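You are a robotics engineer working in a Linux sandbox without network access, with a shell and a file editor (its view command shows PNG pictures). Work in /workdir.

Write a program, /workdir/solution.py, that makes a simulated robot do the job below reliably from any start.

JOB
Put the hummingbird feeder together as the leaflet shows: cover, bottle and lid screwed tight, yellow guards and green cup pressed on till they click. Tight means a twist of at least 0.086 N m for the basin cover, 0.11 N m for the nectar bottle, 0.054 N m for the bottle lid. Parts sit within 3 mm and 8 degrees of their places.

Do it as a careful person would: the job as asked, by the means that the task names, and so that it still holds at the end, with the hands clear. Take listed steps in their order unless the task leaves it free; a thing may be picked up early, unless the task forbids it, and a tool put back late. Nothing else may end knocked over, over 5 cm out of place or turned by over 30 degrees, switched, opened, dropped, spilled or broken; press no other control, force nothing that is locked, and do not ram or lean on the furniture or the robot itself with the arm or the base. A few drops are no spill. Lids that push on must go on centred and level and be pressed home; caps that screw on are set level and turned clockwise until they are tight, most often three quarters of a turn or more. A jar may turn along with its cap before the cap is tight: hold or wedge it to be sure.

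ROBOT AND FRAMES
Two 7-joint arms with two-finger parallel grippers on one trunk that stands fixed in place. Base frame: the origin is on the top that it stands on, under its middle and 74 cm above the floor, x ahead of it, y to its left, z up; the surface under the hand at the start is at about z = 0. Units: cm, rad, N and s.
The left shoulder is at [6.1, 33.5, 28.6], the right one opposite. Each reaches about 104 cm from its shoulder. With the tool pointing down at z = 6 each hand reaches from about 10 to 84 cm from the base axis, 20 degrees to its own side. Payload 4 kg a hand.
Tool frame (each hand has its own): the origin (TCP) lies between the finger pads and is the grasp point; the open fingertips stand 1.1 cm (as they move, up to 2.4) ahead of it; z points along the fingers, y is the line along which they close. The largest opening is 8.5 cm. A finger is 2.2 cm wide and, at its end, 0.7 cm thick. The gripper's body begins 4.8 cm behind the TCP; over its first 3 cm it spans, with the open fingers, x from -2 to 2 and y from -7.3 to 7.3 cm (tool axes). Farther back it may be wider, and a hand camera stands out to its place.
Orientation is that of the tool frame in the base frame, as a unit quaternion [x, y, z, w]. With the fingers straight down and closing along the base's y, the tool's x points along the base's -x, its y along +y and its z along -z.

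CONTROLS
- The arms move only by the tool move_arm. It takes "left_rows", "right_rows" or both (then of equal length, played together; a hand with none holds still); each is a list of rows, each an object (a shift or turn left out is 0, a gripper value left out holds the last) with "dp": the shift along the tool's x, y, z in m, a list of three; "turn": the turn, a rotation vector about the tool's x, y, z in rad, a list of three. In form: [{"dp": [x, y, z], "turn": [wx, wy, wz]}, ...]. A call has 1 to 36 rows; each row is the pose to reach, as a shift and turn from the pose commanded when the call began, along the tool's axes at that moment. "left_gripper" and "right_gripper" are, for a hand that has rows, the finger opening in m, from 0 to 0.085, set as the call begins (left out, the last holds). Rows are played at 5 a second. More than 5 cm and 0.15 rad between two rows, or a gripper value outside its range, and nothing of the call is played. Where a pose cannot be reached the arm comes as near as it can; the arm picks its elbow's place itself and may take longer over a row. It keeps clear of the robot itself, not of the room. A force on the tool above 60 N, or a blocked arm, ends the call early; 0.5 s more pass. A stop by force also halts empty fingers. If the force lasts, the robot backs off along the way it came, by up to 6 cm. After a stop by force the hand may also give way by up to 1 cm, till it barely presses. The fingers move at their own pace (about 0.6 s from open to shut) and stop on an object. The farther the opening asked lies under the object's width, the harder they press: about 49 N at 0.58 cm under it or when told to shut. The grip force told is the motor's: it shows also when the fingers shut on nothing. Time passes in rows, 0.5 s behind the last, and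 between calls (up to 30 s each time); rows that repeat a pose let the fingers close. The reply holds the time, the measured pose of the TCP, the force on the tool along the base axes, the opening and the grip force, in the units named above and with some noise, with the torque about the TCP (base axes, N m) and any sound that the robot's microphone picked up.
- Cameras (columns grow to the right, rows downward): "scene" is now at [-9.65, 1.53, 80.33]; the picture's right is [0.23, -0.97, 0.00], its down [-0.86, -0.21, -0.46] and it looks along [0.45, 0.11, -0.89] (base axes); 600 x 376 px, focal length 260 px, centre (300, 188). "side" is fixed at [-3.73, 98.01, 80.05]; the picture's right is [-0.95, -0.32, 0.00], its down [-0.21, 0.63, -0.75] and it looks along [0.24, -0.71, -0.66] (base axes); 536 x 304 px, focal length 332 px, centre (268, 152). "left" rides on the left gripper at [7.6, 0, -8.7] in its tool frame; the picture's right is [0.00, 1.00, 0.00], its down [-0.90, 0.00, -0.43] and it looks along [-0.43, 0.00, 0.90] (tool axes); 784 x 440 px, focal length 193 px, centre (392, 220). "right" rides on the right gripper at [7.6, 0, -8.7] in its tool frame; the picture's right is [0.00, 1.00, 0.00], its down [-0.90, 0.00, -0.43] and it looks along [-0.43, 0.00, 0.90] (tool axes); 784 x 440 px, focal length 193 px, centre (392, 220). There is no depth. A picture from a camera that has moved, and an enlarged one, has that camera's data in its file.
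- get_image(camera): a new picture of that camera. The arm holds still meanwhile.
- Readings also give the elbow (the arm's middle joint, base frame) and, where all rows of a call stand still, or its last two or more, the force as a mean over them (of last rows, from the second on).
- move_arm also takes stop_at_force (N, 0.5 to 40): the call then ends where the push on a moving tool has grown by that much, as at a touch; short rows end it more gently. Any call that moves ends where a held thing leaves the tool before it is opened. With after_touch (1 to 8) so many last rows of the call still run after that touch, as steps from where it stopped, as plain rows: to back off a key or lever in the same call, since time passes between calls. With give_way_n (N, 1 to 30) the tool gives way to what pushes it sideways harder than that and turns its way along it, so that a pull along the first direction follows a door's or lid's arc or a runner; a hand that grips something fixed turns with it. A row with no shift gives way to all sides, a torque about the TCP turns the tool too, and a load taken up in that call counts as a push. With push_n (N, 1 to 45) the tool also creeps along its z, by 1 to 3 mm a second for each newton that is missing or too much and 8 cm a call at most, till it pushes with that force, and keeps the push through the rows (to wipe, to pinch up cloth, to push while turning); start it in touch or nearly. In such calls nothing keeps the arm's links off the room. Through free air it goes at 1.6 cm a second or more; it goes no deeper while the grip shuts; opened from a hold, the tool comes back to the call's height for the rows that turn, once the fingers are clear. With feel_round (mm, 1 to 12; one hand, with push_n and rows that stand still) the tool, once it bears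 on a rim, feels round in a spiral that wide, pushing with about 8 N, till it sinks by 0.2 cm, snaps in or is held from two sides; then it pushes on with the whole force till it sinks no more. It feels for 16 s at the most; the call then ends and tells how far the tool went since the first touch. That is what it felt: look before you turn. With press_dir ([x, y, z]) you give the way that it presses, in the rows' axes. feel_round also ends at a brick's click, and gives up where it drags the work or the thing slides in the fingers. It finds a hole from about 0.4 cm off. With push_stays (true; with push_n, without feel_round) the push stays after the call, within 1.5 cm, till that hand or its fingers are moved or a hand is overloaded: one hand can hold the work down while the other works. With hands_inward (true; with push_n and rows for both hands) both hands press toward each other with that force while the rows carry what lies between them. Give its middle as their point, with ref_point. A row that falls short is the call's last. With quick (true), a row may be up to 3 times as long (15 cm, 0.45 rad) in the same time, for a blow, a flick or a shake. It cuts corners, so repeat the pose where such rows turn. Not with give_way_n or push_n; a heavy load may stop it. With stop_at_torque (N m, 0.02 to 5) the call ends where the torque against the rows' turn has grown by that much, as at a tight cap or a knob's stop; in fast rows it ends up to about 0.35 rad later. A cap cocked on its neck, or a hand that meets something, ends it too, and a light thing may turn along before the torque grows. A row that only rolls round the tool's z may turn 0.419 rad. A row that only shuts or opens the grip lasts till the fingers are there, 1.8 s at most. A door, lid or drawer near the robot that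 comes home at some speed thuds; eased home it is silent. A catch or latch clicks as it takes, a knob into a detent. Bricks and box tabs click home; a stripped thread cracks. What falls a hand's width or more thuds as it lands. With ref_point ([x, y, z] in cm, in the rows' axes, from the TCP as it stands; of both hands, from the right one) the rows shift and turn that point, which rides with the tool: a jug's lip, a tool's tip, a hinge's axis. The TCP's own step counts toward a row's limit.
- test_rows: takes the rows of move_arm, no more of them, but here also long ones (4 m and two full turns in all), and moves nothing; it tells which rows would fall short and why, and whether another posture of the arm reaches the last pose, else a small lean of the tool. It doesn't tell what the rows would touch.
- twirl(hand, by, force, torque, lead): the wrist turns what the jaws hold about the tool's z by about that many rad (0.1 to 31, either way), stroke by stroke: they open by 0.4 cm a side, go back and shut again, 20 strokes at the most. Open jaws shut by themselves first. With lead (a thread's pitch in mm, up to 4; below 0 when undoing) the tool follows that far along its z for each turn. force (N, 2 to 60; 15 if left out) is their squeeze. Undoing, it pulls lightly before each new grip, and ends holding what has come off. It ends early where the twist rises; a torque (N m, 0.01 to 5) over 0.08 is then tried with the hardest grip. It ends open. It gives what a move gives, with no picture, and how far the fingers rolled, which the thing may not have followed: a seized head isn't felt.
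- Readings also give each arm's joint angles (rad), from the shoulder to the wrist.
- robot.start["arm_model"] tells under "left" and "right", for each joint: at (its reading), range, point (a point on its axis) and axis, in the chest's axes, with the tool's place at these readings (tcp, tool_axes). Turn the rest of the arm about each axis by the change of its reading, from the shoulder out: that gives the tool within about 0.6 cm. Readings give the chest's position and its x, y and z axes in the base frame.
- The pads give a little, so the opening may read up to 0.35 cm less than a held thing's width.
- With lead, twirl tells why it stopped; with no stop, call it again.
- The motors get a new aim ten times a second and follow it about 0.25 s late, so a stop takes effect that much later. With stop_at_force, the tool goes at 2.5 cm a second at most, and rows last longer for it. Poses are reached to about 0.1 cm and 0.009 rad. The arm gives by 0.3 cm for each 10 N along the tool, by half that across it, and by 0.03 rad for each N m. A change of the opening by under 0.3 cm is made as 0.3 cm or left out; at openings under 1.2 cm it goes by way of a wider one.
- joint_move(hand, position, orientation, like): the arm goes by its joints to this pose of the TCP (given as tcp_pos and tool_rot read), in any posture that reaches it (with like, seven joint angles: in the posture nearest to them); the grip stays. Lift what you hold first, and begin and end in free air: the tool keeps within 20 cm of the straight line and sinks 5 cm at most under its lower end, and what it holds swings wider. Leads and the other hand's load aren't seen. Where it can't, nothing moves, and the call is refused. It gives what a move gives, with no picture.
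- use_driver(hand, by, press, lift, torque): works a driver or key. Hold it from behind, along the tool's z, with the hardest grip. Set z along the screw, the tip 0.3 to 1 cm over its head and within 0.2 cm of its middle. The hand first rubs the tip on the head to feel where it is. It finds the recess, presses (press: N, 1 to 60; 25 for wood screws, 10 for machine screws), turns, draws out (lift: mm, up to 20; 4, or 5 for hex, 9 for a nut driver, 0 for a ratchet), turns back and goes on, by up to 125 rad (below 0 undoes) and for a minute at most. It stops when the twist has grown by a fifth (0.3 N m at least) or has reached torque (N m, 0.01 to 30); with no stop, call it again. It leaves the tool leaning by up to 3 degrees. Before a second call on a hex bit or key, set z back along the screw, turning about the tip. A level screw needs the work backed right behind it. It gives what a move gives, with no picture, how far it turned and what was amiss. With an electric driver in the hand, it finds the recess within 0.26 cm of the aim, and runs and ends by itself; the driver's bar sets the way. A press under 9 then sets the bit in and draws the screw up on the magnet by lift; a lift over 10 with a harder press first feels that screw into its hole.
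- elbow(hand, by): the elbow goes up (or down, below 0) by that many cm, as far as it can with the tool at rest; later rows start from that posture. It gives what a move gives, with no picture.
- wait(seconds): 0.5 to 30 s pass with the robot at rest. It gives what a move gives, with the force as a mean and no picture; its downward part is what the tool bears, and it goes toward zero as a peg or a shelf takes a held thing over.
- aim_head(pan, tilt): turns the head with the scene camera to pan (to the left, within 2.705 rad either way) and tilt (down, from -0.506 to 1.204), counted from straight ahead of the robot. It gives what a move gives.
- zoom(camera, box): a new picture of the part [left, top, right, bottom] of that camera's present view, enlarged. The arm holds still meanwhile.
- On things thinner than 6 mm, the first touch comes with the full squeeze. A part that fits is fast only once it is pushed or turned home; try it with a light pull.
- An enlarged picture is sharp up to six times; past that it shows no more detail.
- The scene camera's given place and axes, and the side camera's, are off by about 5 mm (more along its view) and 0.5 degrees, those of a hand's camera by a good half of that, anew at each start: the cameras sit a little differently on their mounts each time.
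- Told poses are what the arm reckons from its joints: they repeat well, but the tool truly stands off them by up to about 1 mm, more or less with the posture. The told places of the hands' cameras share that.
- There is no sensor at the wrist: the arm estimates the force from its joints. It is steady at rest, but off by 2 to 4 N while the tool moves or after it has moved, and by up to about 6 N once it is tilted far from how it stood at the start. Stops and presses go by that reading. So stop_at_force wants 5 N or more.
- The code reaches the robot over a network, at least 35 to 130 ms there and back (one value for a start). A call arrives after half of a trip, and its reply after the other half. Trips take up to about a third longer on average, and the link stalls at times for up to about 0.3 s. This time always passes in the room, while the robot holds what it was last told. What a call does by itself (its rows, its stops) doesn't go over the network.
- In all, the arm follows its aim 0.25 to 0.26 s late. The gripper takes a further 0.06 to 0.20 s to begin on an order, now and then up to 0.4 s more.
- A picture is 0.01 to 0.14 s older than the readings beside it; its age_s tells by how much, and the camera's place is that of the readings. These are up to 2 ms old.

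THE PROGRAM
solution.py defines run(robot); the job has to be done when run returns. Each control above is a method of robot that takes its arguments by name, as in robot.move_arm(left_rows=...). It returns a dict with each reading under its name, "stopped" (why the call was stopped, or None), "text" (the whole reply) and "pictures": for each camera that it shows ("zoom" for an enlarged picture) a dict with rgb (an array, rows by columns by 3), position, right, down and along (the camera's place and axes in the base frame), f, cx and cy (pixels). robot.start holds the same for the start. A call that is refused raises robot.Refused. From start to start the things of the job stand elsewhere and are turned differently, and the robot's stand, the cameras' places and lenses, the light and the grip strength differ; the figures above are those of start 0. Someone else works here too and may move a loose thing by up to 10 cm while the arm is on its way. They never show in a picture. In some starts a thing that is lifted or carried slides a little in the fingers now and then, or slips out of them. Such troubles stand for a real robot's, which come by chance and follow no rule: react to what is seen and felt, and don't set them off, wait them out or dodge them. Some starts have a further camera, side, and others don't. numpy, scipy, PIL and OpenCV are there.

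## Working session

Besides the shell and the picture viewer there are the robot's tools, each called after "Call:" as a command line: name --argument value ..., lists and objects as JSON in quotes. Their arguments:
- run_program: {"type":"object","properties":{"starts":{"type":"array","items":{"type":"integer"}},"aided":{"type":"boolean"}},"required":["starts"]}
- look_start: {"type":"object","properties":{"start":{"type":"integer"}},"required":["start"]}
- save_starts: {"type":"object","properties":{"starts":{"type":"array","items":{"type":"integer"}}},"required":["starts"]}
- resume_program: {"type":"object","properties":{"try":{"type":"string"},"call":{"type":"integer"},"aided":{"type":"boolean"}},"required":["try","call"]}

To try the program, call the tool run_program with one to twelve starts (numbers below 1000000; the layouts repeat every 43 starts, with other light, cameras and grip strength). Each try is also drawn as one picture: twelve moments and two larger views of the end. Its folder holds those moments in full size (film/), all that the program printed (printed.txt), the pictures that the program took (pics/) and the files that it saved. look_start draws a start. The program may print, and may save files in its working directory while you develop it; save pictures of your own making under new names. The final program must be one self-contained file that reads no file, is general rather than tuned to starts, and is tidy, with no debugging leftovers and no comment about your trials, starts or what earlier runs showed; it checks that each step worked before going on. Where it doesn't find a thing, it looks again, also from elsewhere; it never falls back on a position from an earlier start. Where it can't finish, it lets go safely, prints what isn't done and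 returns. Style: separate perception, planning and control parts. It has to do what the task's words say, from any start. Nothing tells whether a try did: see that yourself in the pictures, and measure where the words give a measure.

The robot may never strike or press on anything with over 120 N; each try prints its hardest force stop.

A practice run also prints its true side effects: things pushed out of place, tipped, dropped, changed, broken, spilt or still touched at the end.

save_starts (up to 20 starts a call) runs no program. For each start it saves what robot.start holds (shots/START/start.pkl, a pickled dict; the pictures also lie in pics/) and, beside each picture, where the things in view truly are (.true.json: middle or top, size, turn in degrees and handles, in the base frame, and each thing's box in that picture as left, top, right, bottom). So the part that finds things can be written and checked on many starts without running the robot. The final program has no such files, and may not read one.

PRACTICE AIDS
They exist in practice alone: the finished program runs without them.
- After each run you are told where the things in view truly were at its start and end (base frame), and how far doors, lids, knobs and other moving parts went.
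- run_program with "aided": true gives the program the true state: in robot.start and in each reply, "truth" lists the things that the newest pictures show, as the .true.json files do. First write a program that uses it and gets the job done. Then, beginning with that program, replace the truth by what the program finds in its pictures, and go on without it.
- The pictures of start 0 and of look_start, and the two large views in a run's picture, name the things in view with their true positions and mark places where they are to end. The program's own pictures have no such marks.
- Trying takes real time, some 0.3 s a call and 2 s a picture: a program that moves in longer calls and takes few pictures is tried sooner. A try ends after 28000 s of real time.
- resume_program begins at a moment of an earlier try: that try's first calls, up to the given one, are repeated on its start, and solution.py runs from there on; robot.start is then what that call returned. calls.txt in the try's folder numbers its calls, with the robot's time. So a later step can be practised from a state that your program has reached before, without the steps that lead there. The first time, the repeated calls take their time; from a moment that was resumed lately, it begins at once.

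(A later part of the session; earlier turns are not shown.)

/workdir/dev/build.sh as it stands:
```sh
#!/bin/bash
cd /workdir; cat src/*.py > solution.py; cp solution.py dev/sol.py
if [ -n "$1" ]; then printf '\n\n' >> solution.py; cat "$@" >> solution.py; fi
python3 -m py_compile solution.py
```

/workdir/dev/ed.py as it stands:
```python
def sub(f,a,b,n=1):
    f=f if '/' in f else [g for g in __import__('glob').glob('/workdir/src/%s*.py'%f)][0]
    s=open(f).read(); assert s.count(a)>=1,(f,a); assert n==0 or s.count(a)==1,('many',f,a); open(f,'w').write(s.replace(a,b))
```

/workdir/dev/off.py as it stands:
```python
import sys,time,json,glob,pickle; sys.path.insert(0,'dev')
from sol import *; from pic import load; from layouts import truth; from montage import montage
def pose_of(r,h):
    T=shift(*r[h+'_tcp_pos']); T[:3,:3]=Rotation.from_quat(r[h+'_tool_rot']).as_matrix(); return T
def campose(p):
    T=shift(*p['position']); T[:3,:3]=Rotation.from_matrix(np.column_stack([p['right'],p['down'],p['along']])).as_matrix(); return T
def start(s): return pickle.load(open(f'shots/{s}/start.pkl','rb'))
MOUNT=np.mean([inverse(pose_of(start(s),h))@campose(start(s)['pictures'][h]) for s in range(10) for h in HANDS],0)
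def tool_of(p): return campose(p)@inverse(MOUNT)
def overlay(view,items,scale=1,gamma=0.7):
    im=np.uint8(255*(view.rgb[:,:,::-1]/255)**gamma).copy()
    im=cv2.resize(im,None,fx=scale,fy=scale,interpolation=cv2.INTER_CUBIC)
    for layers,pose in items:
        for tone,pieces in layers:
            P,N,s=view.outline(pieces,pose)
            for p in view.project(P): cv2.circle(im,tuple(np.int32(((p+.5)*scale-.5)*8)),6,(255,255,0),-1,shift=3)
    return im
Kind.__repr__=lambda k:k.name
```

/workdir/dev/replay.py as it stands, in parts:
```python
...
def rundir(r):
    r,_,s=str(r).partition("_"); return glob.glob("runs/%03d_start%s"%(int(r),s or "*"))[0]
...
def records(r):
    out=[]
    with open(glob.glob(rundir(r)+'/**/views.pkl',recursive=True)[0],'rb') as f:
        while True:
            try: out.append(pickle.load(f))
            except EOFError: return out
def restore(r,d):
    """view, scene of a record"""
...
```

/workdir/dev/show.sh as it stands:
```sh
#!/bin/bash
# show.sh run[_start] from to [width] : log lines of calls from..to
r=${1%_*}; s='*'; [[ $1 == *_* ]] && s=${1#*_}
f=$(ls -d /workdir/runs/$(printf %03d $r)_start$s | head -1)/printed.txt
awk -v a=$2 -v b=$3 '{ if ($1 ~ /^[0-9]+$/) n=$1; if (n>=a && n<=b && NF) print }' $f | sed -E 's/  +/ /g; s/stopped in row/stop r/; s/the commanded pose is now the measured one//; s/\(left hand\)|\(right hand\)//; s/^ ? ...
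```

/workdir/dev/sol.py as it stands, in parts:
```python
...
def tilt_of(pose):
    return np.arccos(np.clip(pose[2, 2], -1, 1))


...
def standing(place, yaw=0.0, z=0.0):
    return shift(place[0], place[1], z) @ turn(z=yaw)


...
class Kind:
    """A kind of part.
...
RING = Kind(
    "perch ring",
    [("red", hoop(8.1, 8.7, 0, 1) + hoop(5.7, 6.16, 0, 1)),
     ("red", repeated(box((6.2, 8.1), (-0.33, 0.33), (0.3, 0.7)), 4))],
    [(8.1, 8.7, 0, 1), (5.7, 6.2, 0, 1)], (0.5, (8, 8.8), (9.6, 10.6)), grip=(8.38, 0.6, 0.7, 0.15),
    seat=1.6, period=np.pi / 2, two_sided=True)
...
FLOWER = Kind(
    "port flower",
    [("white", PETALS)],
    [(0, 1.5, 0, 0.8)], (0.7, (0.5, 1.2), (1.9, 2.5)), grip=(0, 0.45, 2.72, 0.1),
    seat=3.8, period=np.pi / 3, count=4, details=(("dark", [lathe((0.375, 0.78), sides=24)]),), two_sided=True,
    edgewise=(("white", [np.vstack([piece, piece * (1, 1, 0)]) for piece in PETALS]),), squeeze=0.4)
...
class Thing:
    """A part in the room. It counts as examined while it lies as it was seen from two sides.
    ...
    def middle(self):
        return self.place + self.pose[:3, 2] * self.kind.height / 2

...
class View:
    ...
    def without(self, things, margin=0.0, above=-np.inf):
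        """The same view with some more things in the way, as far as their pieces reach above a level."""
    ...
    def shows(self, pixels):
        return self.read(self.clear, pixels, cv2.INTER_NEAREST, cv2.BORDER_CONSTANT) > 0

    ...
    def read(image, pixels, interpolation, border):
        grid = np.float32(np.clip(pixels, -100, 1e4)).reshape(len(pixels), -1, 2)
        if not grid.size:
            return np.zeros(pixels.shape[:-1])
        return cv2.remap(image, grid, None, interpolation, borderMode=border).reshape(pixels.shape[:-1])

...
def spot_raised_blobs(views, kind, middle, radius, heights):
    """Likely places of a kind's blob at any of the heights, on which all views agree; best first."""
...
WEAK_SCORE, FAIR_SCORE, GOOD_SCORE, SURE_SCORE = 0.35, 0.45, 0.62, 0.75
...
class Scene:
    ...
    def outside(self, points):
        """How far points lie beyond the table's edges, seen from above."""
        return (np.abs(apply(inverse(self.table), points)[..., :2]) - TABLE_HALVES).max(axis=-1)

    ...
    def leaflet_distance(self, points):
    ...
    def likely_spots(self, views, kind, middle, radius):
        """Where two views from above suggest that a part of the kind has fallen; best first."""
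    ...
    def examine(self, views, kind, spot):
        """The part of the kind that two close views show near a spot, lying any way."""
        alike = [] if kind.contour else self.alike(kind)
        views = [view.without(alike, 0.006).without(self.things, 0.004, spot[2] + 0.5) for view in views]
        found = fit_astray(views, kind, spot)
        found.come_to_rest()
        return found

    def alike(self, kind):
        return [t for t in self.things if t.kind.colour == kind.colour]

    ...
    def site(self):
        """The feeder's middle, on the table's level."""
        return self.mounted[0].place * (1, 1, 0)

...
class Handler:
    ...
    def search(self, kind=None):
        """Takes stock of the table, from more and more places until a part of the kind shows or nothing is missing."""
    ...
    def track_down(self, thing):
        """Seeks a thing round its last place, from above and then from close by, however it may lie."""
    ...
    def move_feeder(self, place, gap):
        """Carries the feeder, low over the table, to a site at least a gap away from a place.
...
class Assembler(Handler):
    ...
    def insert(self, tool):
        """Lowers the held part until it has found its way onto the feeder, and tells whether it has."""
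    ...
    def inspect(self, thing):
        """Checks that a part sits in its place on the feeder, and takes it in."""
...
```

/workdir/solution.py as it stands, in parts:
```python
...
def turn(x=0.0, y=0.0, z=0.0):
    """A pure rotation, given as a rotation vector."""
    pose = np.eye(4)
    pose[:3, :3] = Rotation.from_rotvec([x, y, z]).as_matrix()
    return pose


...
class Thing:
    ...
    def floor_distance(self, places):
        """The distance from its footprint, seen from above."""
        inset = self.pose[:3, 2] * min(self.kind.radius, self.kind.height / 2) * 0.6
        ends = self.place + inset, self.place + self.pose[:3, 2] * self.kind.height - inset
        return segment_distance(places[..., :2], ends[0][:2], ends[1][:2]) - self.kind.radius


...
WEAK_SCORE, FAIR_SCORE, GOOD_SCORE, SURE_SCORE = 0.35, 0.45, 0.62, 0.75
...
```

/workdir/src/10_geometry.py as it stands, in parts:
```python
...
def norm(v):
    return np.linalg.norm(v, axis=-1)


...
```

```bash
cd /workdir && f() { dev/show.sh $1 $2 $3 150 | grep -E 'DROP|TROUBLE|examine|move_feeder|nudge|> search|likely|close_on|> track_down' | cut -c1-135; }; echo 213; f 76_213 255 800 | head -48; echo 216;  f 76_216 268 810 | head -48
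```

```text
213
269 > close_on flower [29.55 15.83] z0.00 y-4 t0.0 s1.78 TRUE [29.6,15.7] y57.0 t0 z[0.0,0.8] P([0. 0. 2.48] y180)
276 DROP (port flower,3)
276 !! TROUBLE line_up forced
277 > track_down flower [63.85 -2.49] z6.92 y69 t0.5 s1.78 TRUE [61.6,-1.1] y-25.0 t90 z[0.0,2.7]
284 < likely_spots [[53.8,11.8,0.3],[61.8,-2.2,1.9],[55.6,-22.6,6.3],[56.4,8.2,0.3]] (1.1s cpu)
289 < examine flower [53.49 11.96] z0.30 y60 t90.0 s0.00 TRUE [61.6,-1.1] y-25.0 t90 z[0.0,2.7] 
293 < examine flower [61.58 -2.04] z1.86 y75 t72.5 s0.53 TRUE [61.6,-1.1] y-25.0 t90 z[0.0,2.7] 
293 > move_feeder [61.58 -2.04 1.98] 16.20
305 > track_down flower [61.58 -2.04] z1.86 y75 t72.5 s1.78 TRUE [61.6,-1.1] y-25.0 t90 z[0.0,2.7]
309 < likely_spots [[54.1,12.7,0.3],[43.5,-14.3,6.3],[43.3,-13.1,6.3],[56.7,8.7,0.3]] (1.1s cpu)
313 < examine flower [53.82 12.81] z0.30 y60 t90.0 s0.00 TRUE [61.6,-1.1] y-25.0 t90 z[0.0,2.7] 
318 < examine flower [ 43.57 -14.28] z6.19 y1 t90.0 s0.21 TRUE [37.5,5.3] y4.0 t0 z[3.8,4.6] 
322 < examine flower [ 43.71 -13.04] z6.00 y-94 t71.1 s0.11 TRUE [37.5,5.3] y4.0 t0 z[3.8,4.6] 
326 < examine flower [56.57 8.58] z-0.25 y-177 t28.8 s0.00 TRUE [61.6,-1.1] y-25.0 t90 z[0.0,2.7] 
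326 !! TROUBLE track_down the port flower is not where it was
326 > search port flower
449 > move_feeder [34.05 8.07 0. ] 18.40
461 > track_down flower [39.07 16.03] z0.00 y0 t0.0 s1.00 TRUE [41.3,20.5] y111.0 t180 z[3.8,4.6]
467 < likely_spots [[37.6,30.5,3.9],[51.0,31.5,2.3],[40.0,20.7,4.7],[49.6,14.5,0.7]] (1.1s cpu)
471 < examine flower [37.8 30.25] z5.00 y-134 t90.0 s0.21 TRUE [40.6,26.6] y99.0 t180 z[3.8,4.6] 
476 < examine flower [50.78 30.41] z1.50 y-34 t90.0 s0.11 TRUE [47.5,21.2] y4.0 t0 z[3.8,4.6] 
480 < examine flower [39.49 20.63] z4.31 y127 t90.0 s0.34 TRUE [41.3,20.5] y111.0 t180 z[3.8,4.6] 
484 < examine flower [50.14 13.35] z0.37 y-147 t90.0 s0.02 TRUE [47.5,21.2] y4.0 t0 z[3.8,4.6] 
484 !! TROUBLE track_down the port flower is not where it was
484 > search port flower
609 > move_feeder [44.06 24.01 0. ] 18.40
621 > track_down flower [38.04 16.93] z0.00 y0 t0.0 s1.00 TRUE [35.4,7.2] y5.0 t0 z[3.8,4.6]
627 < likely_spots [[25.7,6.4,6.3],[21.5,10.2,1.5],[21.9,6.0,1.1],[21.9,4.8,0.3]] (1.1s cpu)
631 < examine flower [25.42 6.31] z5.53 y-43 t28.9 s0.18 TRUE [29.2,6.5] y111.0 t180 z[3.8,4.6] 
635 < examine flower [22.51 10.54] z1.50 y86 t90.0 s0.09 TRUE [28.6,12.6] y99.0 t180 z[3.8,4.6] 
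639 < examine flower [21.73 5.88] z0.75 y66 t60.0 s0.00 TRUE [29.2,6.5] y111.0 t180 z[3.8,4.6] 
643 < examine flower [22.24 4.83] z0.30 y-90 t90.0 s0.00 TRUE [29.2,6.5] y111.0 t180 z[3.8,4.6] 
643 !! TROUBLE track_down the port flower is not where it was
643 > search port flower
766 > move_feeder [32.03 9.86 0. ] 18.40
778 > track_down flower [38.02 16.89] z0.00 y0 t0.0 s1.00 TRUE [41.2,20.5] y110.0 t180 z[3.8,4.6]
784 < likely_spots [[39.1,31.6,4.3],[49.7,32.4,2.3],[49.5,14.6,0.7],[39.3,-5.0,0.3]] (1.1s cpu)
788 < examine flower [39.5 30.69] z4.06 y-167 t76.7 s0.32 TRUE [40.5,26.6] y98.0 t180 z[3.8,4.6] 
793 < examine flower [48.59 31.94] z1.50 y142 t90.0 s0.16 TRUE [40.5,26.6] y98.0 t180 z[3.8,4.6] 
797 < examine flower [49.67 13.56] z-0.02 y143 t54.3 s0.01 TRUE [47.4,21.1] y4.0 t0 z[3.8,4.6] 
216
270 DROP (port flower,3)
270 !! TROUBLE line_up forced
271 > track_down flower [25.31 30.49] z6.87 y49 t0.4 s0.90 TRUE [24.8,31.5] y-170.0 t90 z[-0.6,3.3]
278 < likely_spots [[24.8,32.2,2.7],[31.8,14.2,0.3],[25.0,30.8,2.7],[35.2,17.0,0.3]] (1.1s cpu)
283 < examine flower [25.14 31.6 ] z2.20 y-169 t90.0 s0.43 TRUE [24.8,31.5] y-170.0 t90 z[-0.6,3.3] 
287 < examine flower [31.86 14.88] z-0.48 y175 t42.0 s0.01 TRUE [26.4,19.8] y-88.0 t0 z[3.8,4.6] 
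291 < examine flower [25.13 31.52] z2.19 y10 t90.0 s0.43 TRUE [24.8,31.5] y-170.0 t90 z[-0.6,3.3] 
295 < examine flower [34.58 16.28] z0.41 y156 t90.0 s0.01 TRUE [30.8,24.2] y-75.0 t180 z[3.8,4.6] 
295 !! TROUBLE track_down the port flower is not where it was
295 > search port flower
418 > move_feeder [26.12 24.07 0. ] 18.40
430 > track_down flower [24.03 15.03] z0.00 y0 t0.0 s1.00 TRUE [26.5,6.2] y-75.0 t180 z[3.8,4.6]
436 < likely_spots [[22.7,-1.7,5.9],[24.7,-3.3,3.5],[31.3,-1.3,0.3],[14.3,12.7,2.3]] (1.1s cpu)
440 < examine flower [23.18 -1.27] z6.02 y-116 t77.3 s0.20 TRUE [22.1,1.7] y-88.0 t0 z[3.8,4.6] 
444 < examine flower [25.39 -2.78] z3.32 y176 t77.1 s0.29 TRUE [22.1,1.7] y-88.0 t0 z[3.8,4.6] 
448 < examine flower [30.95 -1.98] z0.53 y114 t90.0 s0.00 TRUE [26.5,6.2] y-75.0 t180 z[3.8,4.6] 
452 < examine flower [14.77 12.06] z1.50 y-132 t90.0 s0.16 TRUE [17.7,6.0] y138.0 t0 z[3.8,4.6] 
452 !! TROUBLE track_down the port flower is not where it was
452 > search port flower
575 > move_feeder [21.97 6.01 0. ] 18.40
587 > track_down flower [24.04 16.03] z0.00 y0 t0.0 s1.00 TRUE [26.3,21.7] y-88.0 t0 z[3.8,4.6]
593 < likely_spots [[31.7,30.3,5.9],[17.1,30.9,2.3],[34.7,32.1,1.5],[23.1,29.1,5.1]] (1.1s cpu)
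597 < examine flower [31.13 29.93] z5.87 y98 t67.3 s0.30 TRUE [30.7,26.2] y-75.0 t180 z[3.8,4.6] 
603 < examine flower [17.87 30.54] z2.54 y-121 t90.0 s0.34 TRUE [21.9,26.0] y138.0 t0 z[3.8,4.6] 
607 < examine flower [34.83 32.33] z1.50 y-30 t90.0 s0.00 TRUE [30.7,26.2] y-75.0 t180 z[3.8,4.6] 
611 < examine flower [23.82 29.49] z5.25 y-118 t90.0 s0.02 TRUE [24.4,33.0] y130.0 t180 z[0.0,0.8] 
611 !! TROUBLE track_down the port flower is not where it was
611 > search port flower
734 > move_feeder [26.07 26.06 0. ] 18.40
746 > track_down flower [24.99 16.04] z0.00 y0 t0.0 s1.00 TRUE [28.5,6.1] y-75.0 t180 z[3.8,4.6]
752 < likely_spots [[25.1,-4.7,1.5],[22.9,-0.9,6.3],[32.5,0.3,1.9],[17.3,13.5,2.7]] (1.1s cpu)
757 < examine flower [25.38 -4.82] z1.50 y178 t90.0 s0.09 TRUE [24.1,1.7] y-89.0 t0 z[3.8,4.6] 
761 < examine flower [23.02 -0.86] z5.99 y-167 t74.0 s0.19 TRUE [24.1,1.7] y-89.0 t0 z[3.8,4.6] 
765 < examine flower [32.28 -0.61] z2.01 y-32 t90.0 s0.05 TRUE [28.5,6.1] y-75.0 t180 z[3.8,4.6] 
770 < examine flower [17.57 13.2 ] z2.78 y-126 t67.8 s0.30 TRUE [19.7,6.0] y137.0 t0 z[3.8,4.6] 
770 !! TROUBLE track_down the port flower is not where it was
770 > search port flower
794 > close_on flower [24.19 32.88] z0.00 y10 t0.0 s1.63 TRUE [24.4,33.0] y130.0 t180 z[0.0,0.8] P([-0. -0. 2.48] y60)
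```

```bash
cd /workdir && head -22 src/10_geometry.py; dev/show.sh 76_214 175 182 150 | cut -c1-130; for s in 214 221; do dev/show.sh 76_$s 105 $((s==214?134:138)) 150 | grep -E 'examine|move_feeder|likely|> track_down' | cut -c1-130; done; cat > /tmp/d.py <<'EOF'
import sys,time,re; sys.path.insert(0,'dev')
from replay import *
from dataclasses import replace
n=0
for r in ('75_213','75_221','76_213','76_214','76_216','76_221'):
    L=open(rundir(r)+'/printed.txt').read().split('\n'); last=None; cnt=0
    R=records(r)
    for l in L:
        m=re.search(r'> track_down flower \[\s*(\S+)\s+(\S+?)\s*\].*TRUE \[(\S+), (\S+)\] y\S+ t(\d+)',l)
        if m: last=[float(x) for x in m.groups()]
        if 'likely_spots' in l and last:
            k=int(l.split()[0]); a=last; last=None
            if not 60<a[4]<120 or cnt>=4: continue
            cnt+=1
            ds=[d for d in R if d['n']<=k][-2:]; vs=[restore(r,d) for d in ds]; sc=vs[-1][1]
            views=[v[0].without(sc.alike(FLOWER),0.006) for v in vs]; mid=np.array([a[0],a[1],0]); out=[]
            for blob in (FLOWER.blob,(0.7,(0,0.45),(1.7,2.3)),(0.7,(0,0.45),(0.9,2.0))):
                s=spot_raised_blobs(views,replace(FLOWER,blob=blob),mid,22,np.arange(0.3,6.6,0.4)); s=s[(sc.outside(s)<0)&(sc.leaflet_distance(s)>1.5)]
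                i=np.flatnonzero(norm(s[:,:2]-a[2:4])<1.3); out.append((int(i[0]),round(s[i[0],2],1)) if len(i) else None)
            print(r,k,'r%.0f'%norm(sc.site[:2]-a[2:4]),out,flush=True)
EOF
timeout 200 python3 /tmp/d.py
```

```text
"""Assembles the hummingbird feeder in the order of its leaflet.

Units are cm, rad and N. A pose is a 4 x 4 matrix in the robot's base frame.
A part's own frame has its origin in the middle of its underside and z along its axis.
"""
from copy import copy
from dataclasses import dataclass
from itertools import product

import cv2
import numpy as np
from scipy.spatial.transform import Rotation

HANDS = ("left", "right")
UP = np.array([0.0, 0.0, 1.0])


# ======================================================================================
# Geometry
# ======================================================================================

def norm(v):
175 < lies_as_thought True 
175 < next_move Move(left c2.9 lean0 goal None) 
175 > close_on flower [40.22 -5.9 ] z0.40 y-117 t15.2 s1.77 TRUE [40.2,-5.8] y-116.0 t14 z[0.0,1.5] P([ 0. -0. 2.78] y60)
176 . l 1r [41.45,-6.73,9.06] F [2.1,-1.0,-0.6] Tz 0.21 w 3.59 g 0.1 
177 . l 9r {saf: 12} [40.97,-6.39,4.72] F [0.7,-2.1,0.9] Tz 0.06 w 3.59 g 0.1 
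178 . l 5r {saf: 10} [40.66,-6.25,3.14] F [2.0,-1.0,0.4] Tz 0.18 w 3.59 g 0.1 
179 . l 6r {gripper: 0.0232} [40.73,-6.33,3.36] F [2.3,-1.5,2.8] Tz 0.08 w 2.32 g 0.7 
180 . l 2r {gripper: 0.0357} [40.72,-6.24,3.16] F [1.8,-1.1,0.3] Tz 0.13 w 3.59 g 0.1 
181 . l 3r [41.35,-6.69,9.14] F [1.2,-1.5,-2.5] Tz -0.2 w 3.65 g 0.0 
181 > track_down flower [40.22 -5.9 ] z0.40 y-117 t15.2 s1.77 TRUE [40.1,-5.9] y-117.0 t14 z[0.0,1.5]
181 > find_feeder
182 . l J [47.03,7.75,15.52] F [1.8,-1.6,-2.9] Tz 0.24 w 3.59 g 0.0 
112 > track_down flower [45.91 7.76] z6.89 y20 t0.3 s1.80 TRUE [45.3,8.3] y62.0 t107 z[-0.6,3.4]
118 < likely_spots [[38.6,23.1,0.3],[59.6,1.9,3.5],[39.6,-1.1,0.3],[47.4,-9.1,0.3]] (1.1s cpu)
122 < examine flower [38.35 23.21] z0.30 y60 t90.0 s0.00 TRUE [45.3,8.3] y62.0 t107 z[-0.6,3.4] 
126 < examine flower [58.81 2.12] z3.34 y64 t76.2 s0.21 TRUE [45.3,8.3] y62.0 t107 z[-0.6,3.4] 
130 < examine flower [39.53 -2.19] z-0.34 y155 t90.0 s0.21 TRUE [45.3,8.3] y62.0 t107 z[-0.6,3.4] 
134 < examine flower [47.94 -8.75] z0.17 y-70 t90.0 s0.02 TRUE [45.3,8.3] y62.0 t107 z[-0.6,3.4] 
110 > track_down flower [13.25 21.61] z6.93 y28 t0.5 s1.35 TRUE [13.4,23.2] y14.0 t110 z[-0.6,3.4]
120 < likely_spots [[27.5,11.7,1.1],[20.3,7.7,1.5],[12.5,23.9,2.3],[17.7,10.1,5.5]] (1.1s cpu)
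125 < examine flower [27.77 11.12] z0.67 y142 t57.9 s0.02 TRUE [13.4,23.2] y14.0 t110 z[-0.6,3.4] 
129 < examine flower [19.67 8.19] z1.50 y94 t90.0 s0.02 TRUE [13.4,23.2] y14.0 t110 z[-0.6,3.4] 
134 < examine flower [12.61 24.29] z2.46 y-42 t90.0 s0.16 TRUE [13.4,23.2] y14.0 t110 z[-0.6,3.4] 
138 < examine flower [18.23 10.25] z5.32 y-13 t67.6 s0.33 TRUE [13.4,23.2] y14.0 t110 z[-0.6,3.4] 
75_213 254 r7 [(0, np.float64(1.1)), (0, np.float64(2.7)), (0, np.float64(2.7))]
75_221 210 r8 [(0, np.float64(1.1)), (0, np.float64(2.7)), (0, np.float64(2.7))]
75_221 248 r7 [(0, np.float64(1.1)), (0, np.float64(2.7)), (0, np.float64(2.7))]
75_221 264 r7 [(0, np.float64(1.1)), (0, np.float64(2.3)), (0, np.float64(2.3))]
76_213 284 r7 [(1, np.float64(1.9)), (0, np.float64(2.7)), (0, np.float64(2.7))]
76_213 309 r29 [(7, np.float64(2.3)), (2, np.float64(1.5)), (1, np.float64(1.1))]
76_214 118 r7 [(8, np.float64(2.7)), (2, np.float64(2.7)), (1, np.float64(2.7))]
76_216 153 r10 [(2, np.float64(2.3)), (0, np.float64(2.7)), (0, np.float64(2.7))]
76_216 183 r29 [(1, np.float64(2.7)), (0, np.float64(2.3)), (0, np.float64(2.3))]
76_216 278 r8 [(0, np.float64(2.7)), (0, np.float64(2.7)), (0, np.float64(2.7))]
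76_221 120 r7 [(2, np.float64(2.3)), (1, np.float64(2.7)), (0, np.float64(2.7))]
76_221 185 r7 [(2, np.float64(1.9)), (0, np.float64(2.3)), (0, np.float64(2.3))]
76_221 639 r17 [(7, np.float64(2.3)), (1, np.float64(1.5)), (0, np.float64(1.5))]
76_221 1294 r10 [(2, np.float64(2.3)), (1, np.float64(2.3)), (1, np.float64(2.7))]
```

```bash
cd /workdir && cat > /tmp/e4.py <<'EOF'
import sys,re; sys.path.insert(0,"dev")
from ed import sub
sub('10','from dataclasses import dataclass\nfrom itertools import product\n','from dataclasses import dataclass, replace\nfrom itertools import product, zip_longest\n')
sub('20','''GUARD = Kind(
''','''FLOWER_ON_EDGE = replace(FLOWER, blob=(0.7, (0, 0.45), (0.9, 2.0)))
GUARD = Kind(
''')
sub('35','''        spots = spot_raised_blobs(views, kind, middle, radius, heights)
''','''        spots = spot_raised_blobs(views, kind, middle, radius, heights)
        if kind is FLOWER:
            # On edge, it is its topmost petal that shows.
            tops = spot_raised_blobs(views, FLOWER_ON_EDGE, middle, radius, heights[heights > 1])
            tops[:, 2] = np.maximum(tops[:, 2] - 1.2, 1.4)
            spots = np.reshape([spot for pair in zip_longest(tops, spots) for spot in pair if spot is not None], (-1, 3))
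''')
sub('55','STRAY_RANGE)[:4]:','STRAY_RANGE)[:5]:')
sub('55','(FAIR_SCORE if kind.radius < 2 else WEAK_SCORE):','WEAK_SCORE + 0.05 * (kind.radius < 2):')
sub('55','thing.middle[2] < RING.seat + 0.5 and','thing.middle[2] < 2.9 and')
sub('45','''            extra += 2 * ((norm(miss[:, :3, 3]) < 1.2) & (np.abs(miss[:, 1, 1]) > 0.96))''','''            extra += (norm(miss[:, :3, 3]) < 2) * (3 + 2 * (np.abs(miss[:, 1, 1]) > 0.96))''')
sub('60','''            before = scene.site
            if kind.height < RING.seat:
                self.move_feeder(before, 2 * RING.radius + 1)
            self.track_down(Thing(kind, standing((before + scene.site) / 2)))
''','''            self.sought.append(scene.site)
            if kind.height < RING.seat and len(self.sought) == 1:
                self.move_feeder(scene.site, 2 * RING.radius + 1)
            self.track_down(Thing(kind, standing(self.sought[0] if len(self.sought) % 2 else scene.site)))
''')
sub('60','''        self.rolled, self.clicks = 0.0, 0
''','''        self.rolled, self.clicks = 0.0, 0
        self.sought = []
''')
sub('60','''        self.inspect(thing)

''','''        self.inspect(thing)
        self.sought.clear()

''')
EOF
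python3 /tmp/e4.py && dev/build.sh && cat > /tmp/a.py <<'EOF'
import sys; sys.path.insert(0,'dev')
from replay import *
import inspect
for r,n,spot,true in (('75_213',258,(65.7,-12.2),(65.6,-12.2)),('75_221',214,(23.5,23.3),(23.6,23.5)),('75_221',252,(17.0,21.2),(16.8,21.3)),('75_221',270,(12.8,20.5),(13.2,20.4)),('76_216',283,(25.0,31.5),(24.8,31.5)),('76_221',134,(13.0,23.5),(13.4,23.2)),('76_213',293,(61.7,-1.5),(61.6,-1.1))):
    ds=[d for d in records(r) if d['n']<=n][-2:]; vs=[restore(r,d) for d in ds]; sc=vs[-1][1]
    f=sc.examine([v[0] for v in vs],FLOWER,np.array([*spot,1.5])); print(r,n,f.middle.round(1),true,np.degrees(tilt_of(f.pose)).round(),round(f.score,2),flush=True)
for r,k,mid in (('76_213',309,(61.6,-2)),('76_214',118,(45.9,7.8)),('76_214',168,(45,-2))):
    ds=[d for d in records(r) if d['n']<=k][-2:]; vs=[restore(r,d) for d in ds]; sc=vs[-1][1]
    print(r,k,sc.likely_spots([v[0] for v in vs],FLOWER,np.array([*mid,0]),22)[:5].round(1).tolist())
EOF
timeout 120 python3 /tmp/a.py
```

```text
75_213 258 [ 65.8 -11.9   1.9] (65.6, -12.2) 90.0 0.34
75_221 214 [23.6 23.5  1.5] (23.6, 23.5) 90.0 0.48
75_221 252 [16.9 21.   1.5] (16.8, 21.3) 68.0 0.48
75_221 270 [13.2 20.5  1.7] (13.2, 20.4) 42.0 0.38
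76_216 283 [24.8 31.6  1.5] (24.8, 31.5) 90.0 0.74
76_221 134 [13.4 23.3  1.5] (13.4, 23.2) 90.0 0.41
76_213 293 [62.  -1.2  2.5] (61.6, -1.1) 90.0 0.6
76_213 309 [[44.0, -15.0, 3.1], [54.1, 12.7, 0.3], [61.6, -1.0, 1.4], [43.5, -14.3, 6.3], [42.8, 7.0, 4.7]]
76_214 118 [[37.1, -4.0, 1.4], [38.6, 22.9, 0.3], [44.9, 8.4, 1.5], [59.6, 1.1, 3.1], [39.1, 22.6, 1.4]]
76_214 168 [[39.8, -5.2, 1.4], [40.3, -5.7, 1.1], [45.6, 8.8, 1.4], [55.7, 11.3, 1.1], [36.8, -4.4, 1.4]]
```

```bash
cd /workdir && python3 - <<'EOF'
import sys; sys.path.insert(0,"dev")
from ed import sub
sub('55','            if finds[-1].score > FAIR_SCORE:\n','            if finds[-1].score > (GOOD_SCORE if kind is FLOWER else FAIR_SCORE):\n')
sub('55','''        crowded = self.scene.mounted and thing.middle[2] < 2.9 and thing.floor_distance(self.scene.site) < RING.radius + 4
''','''        scene = self.scene
        crowded = scene.handle and thing.middle[2] < 2.9 and thing.floor_distance(scene.site) < RING.radius + 4
''')
sub('60','''            # It may lie on the feeder or, if it is low enough, anywhere under the perch ring.
''','''            # It may lie on the feeder or, if it is low enough, under it; the two places are tried in turn.
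''')
EOF
dev/build.sh && mkdir -p dev/bak/src_077 && cp src/*.py dev/bak/src_077/ && cp solution.py dev/bak/solution_077.py && python3 - <<'EOF'
import re,collections
s=open('/workdir/solution.py').read(); c=collections.Counter(re.findall(r'\w+',s))
print('unused',[n for n in set(re.findall(r'def (\w+)',s)+re.findall(r'\b([A-Z][A-Z_]{2,})\b',s)) if c[n]==1]); print(len(s.split('\n')),max(map(len,s.split('\n'))), s.count('print('))
EOF
python3 -m pyflakes solution.py 2>&1 | head
```

```text
unused ['INTER_LINEAR', 'BORDER_REPLICATE']
2702 131 2
python3.13: No module named pyflakes
```

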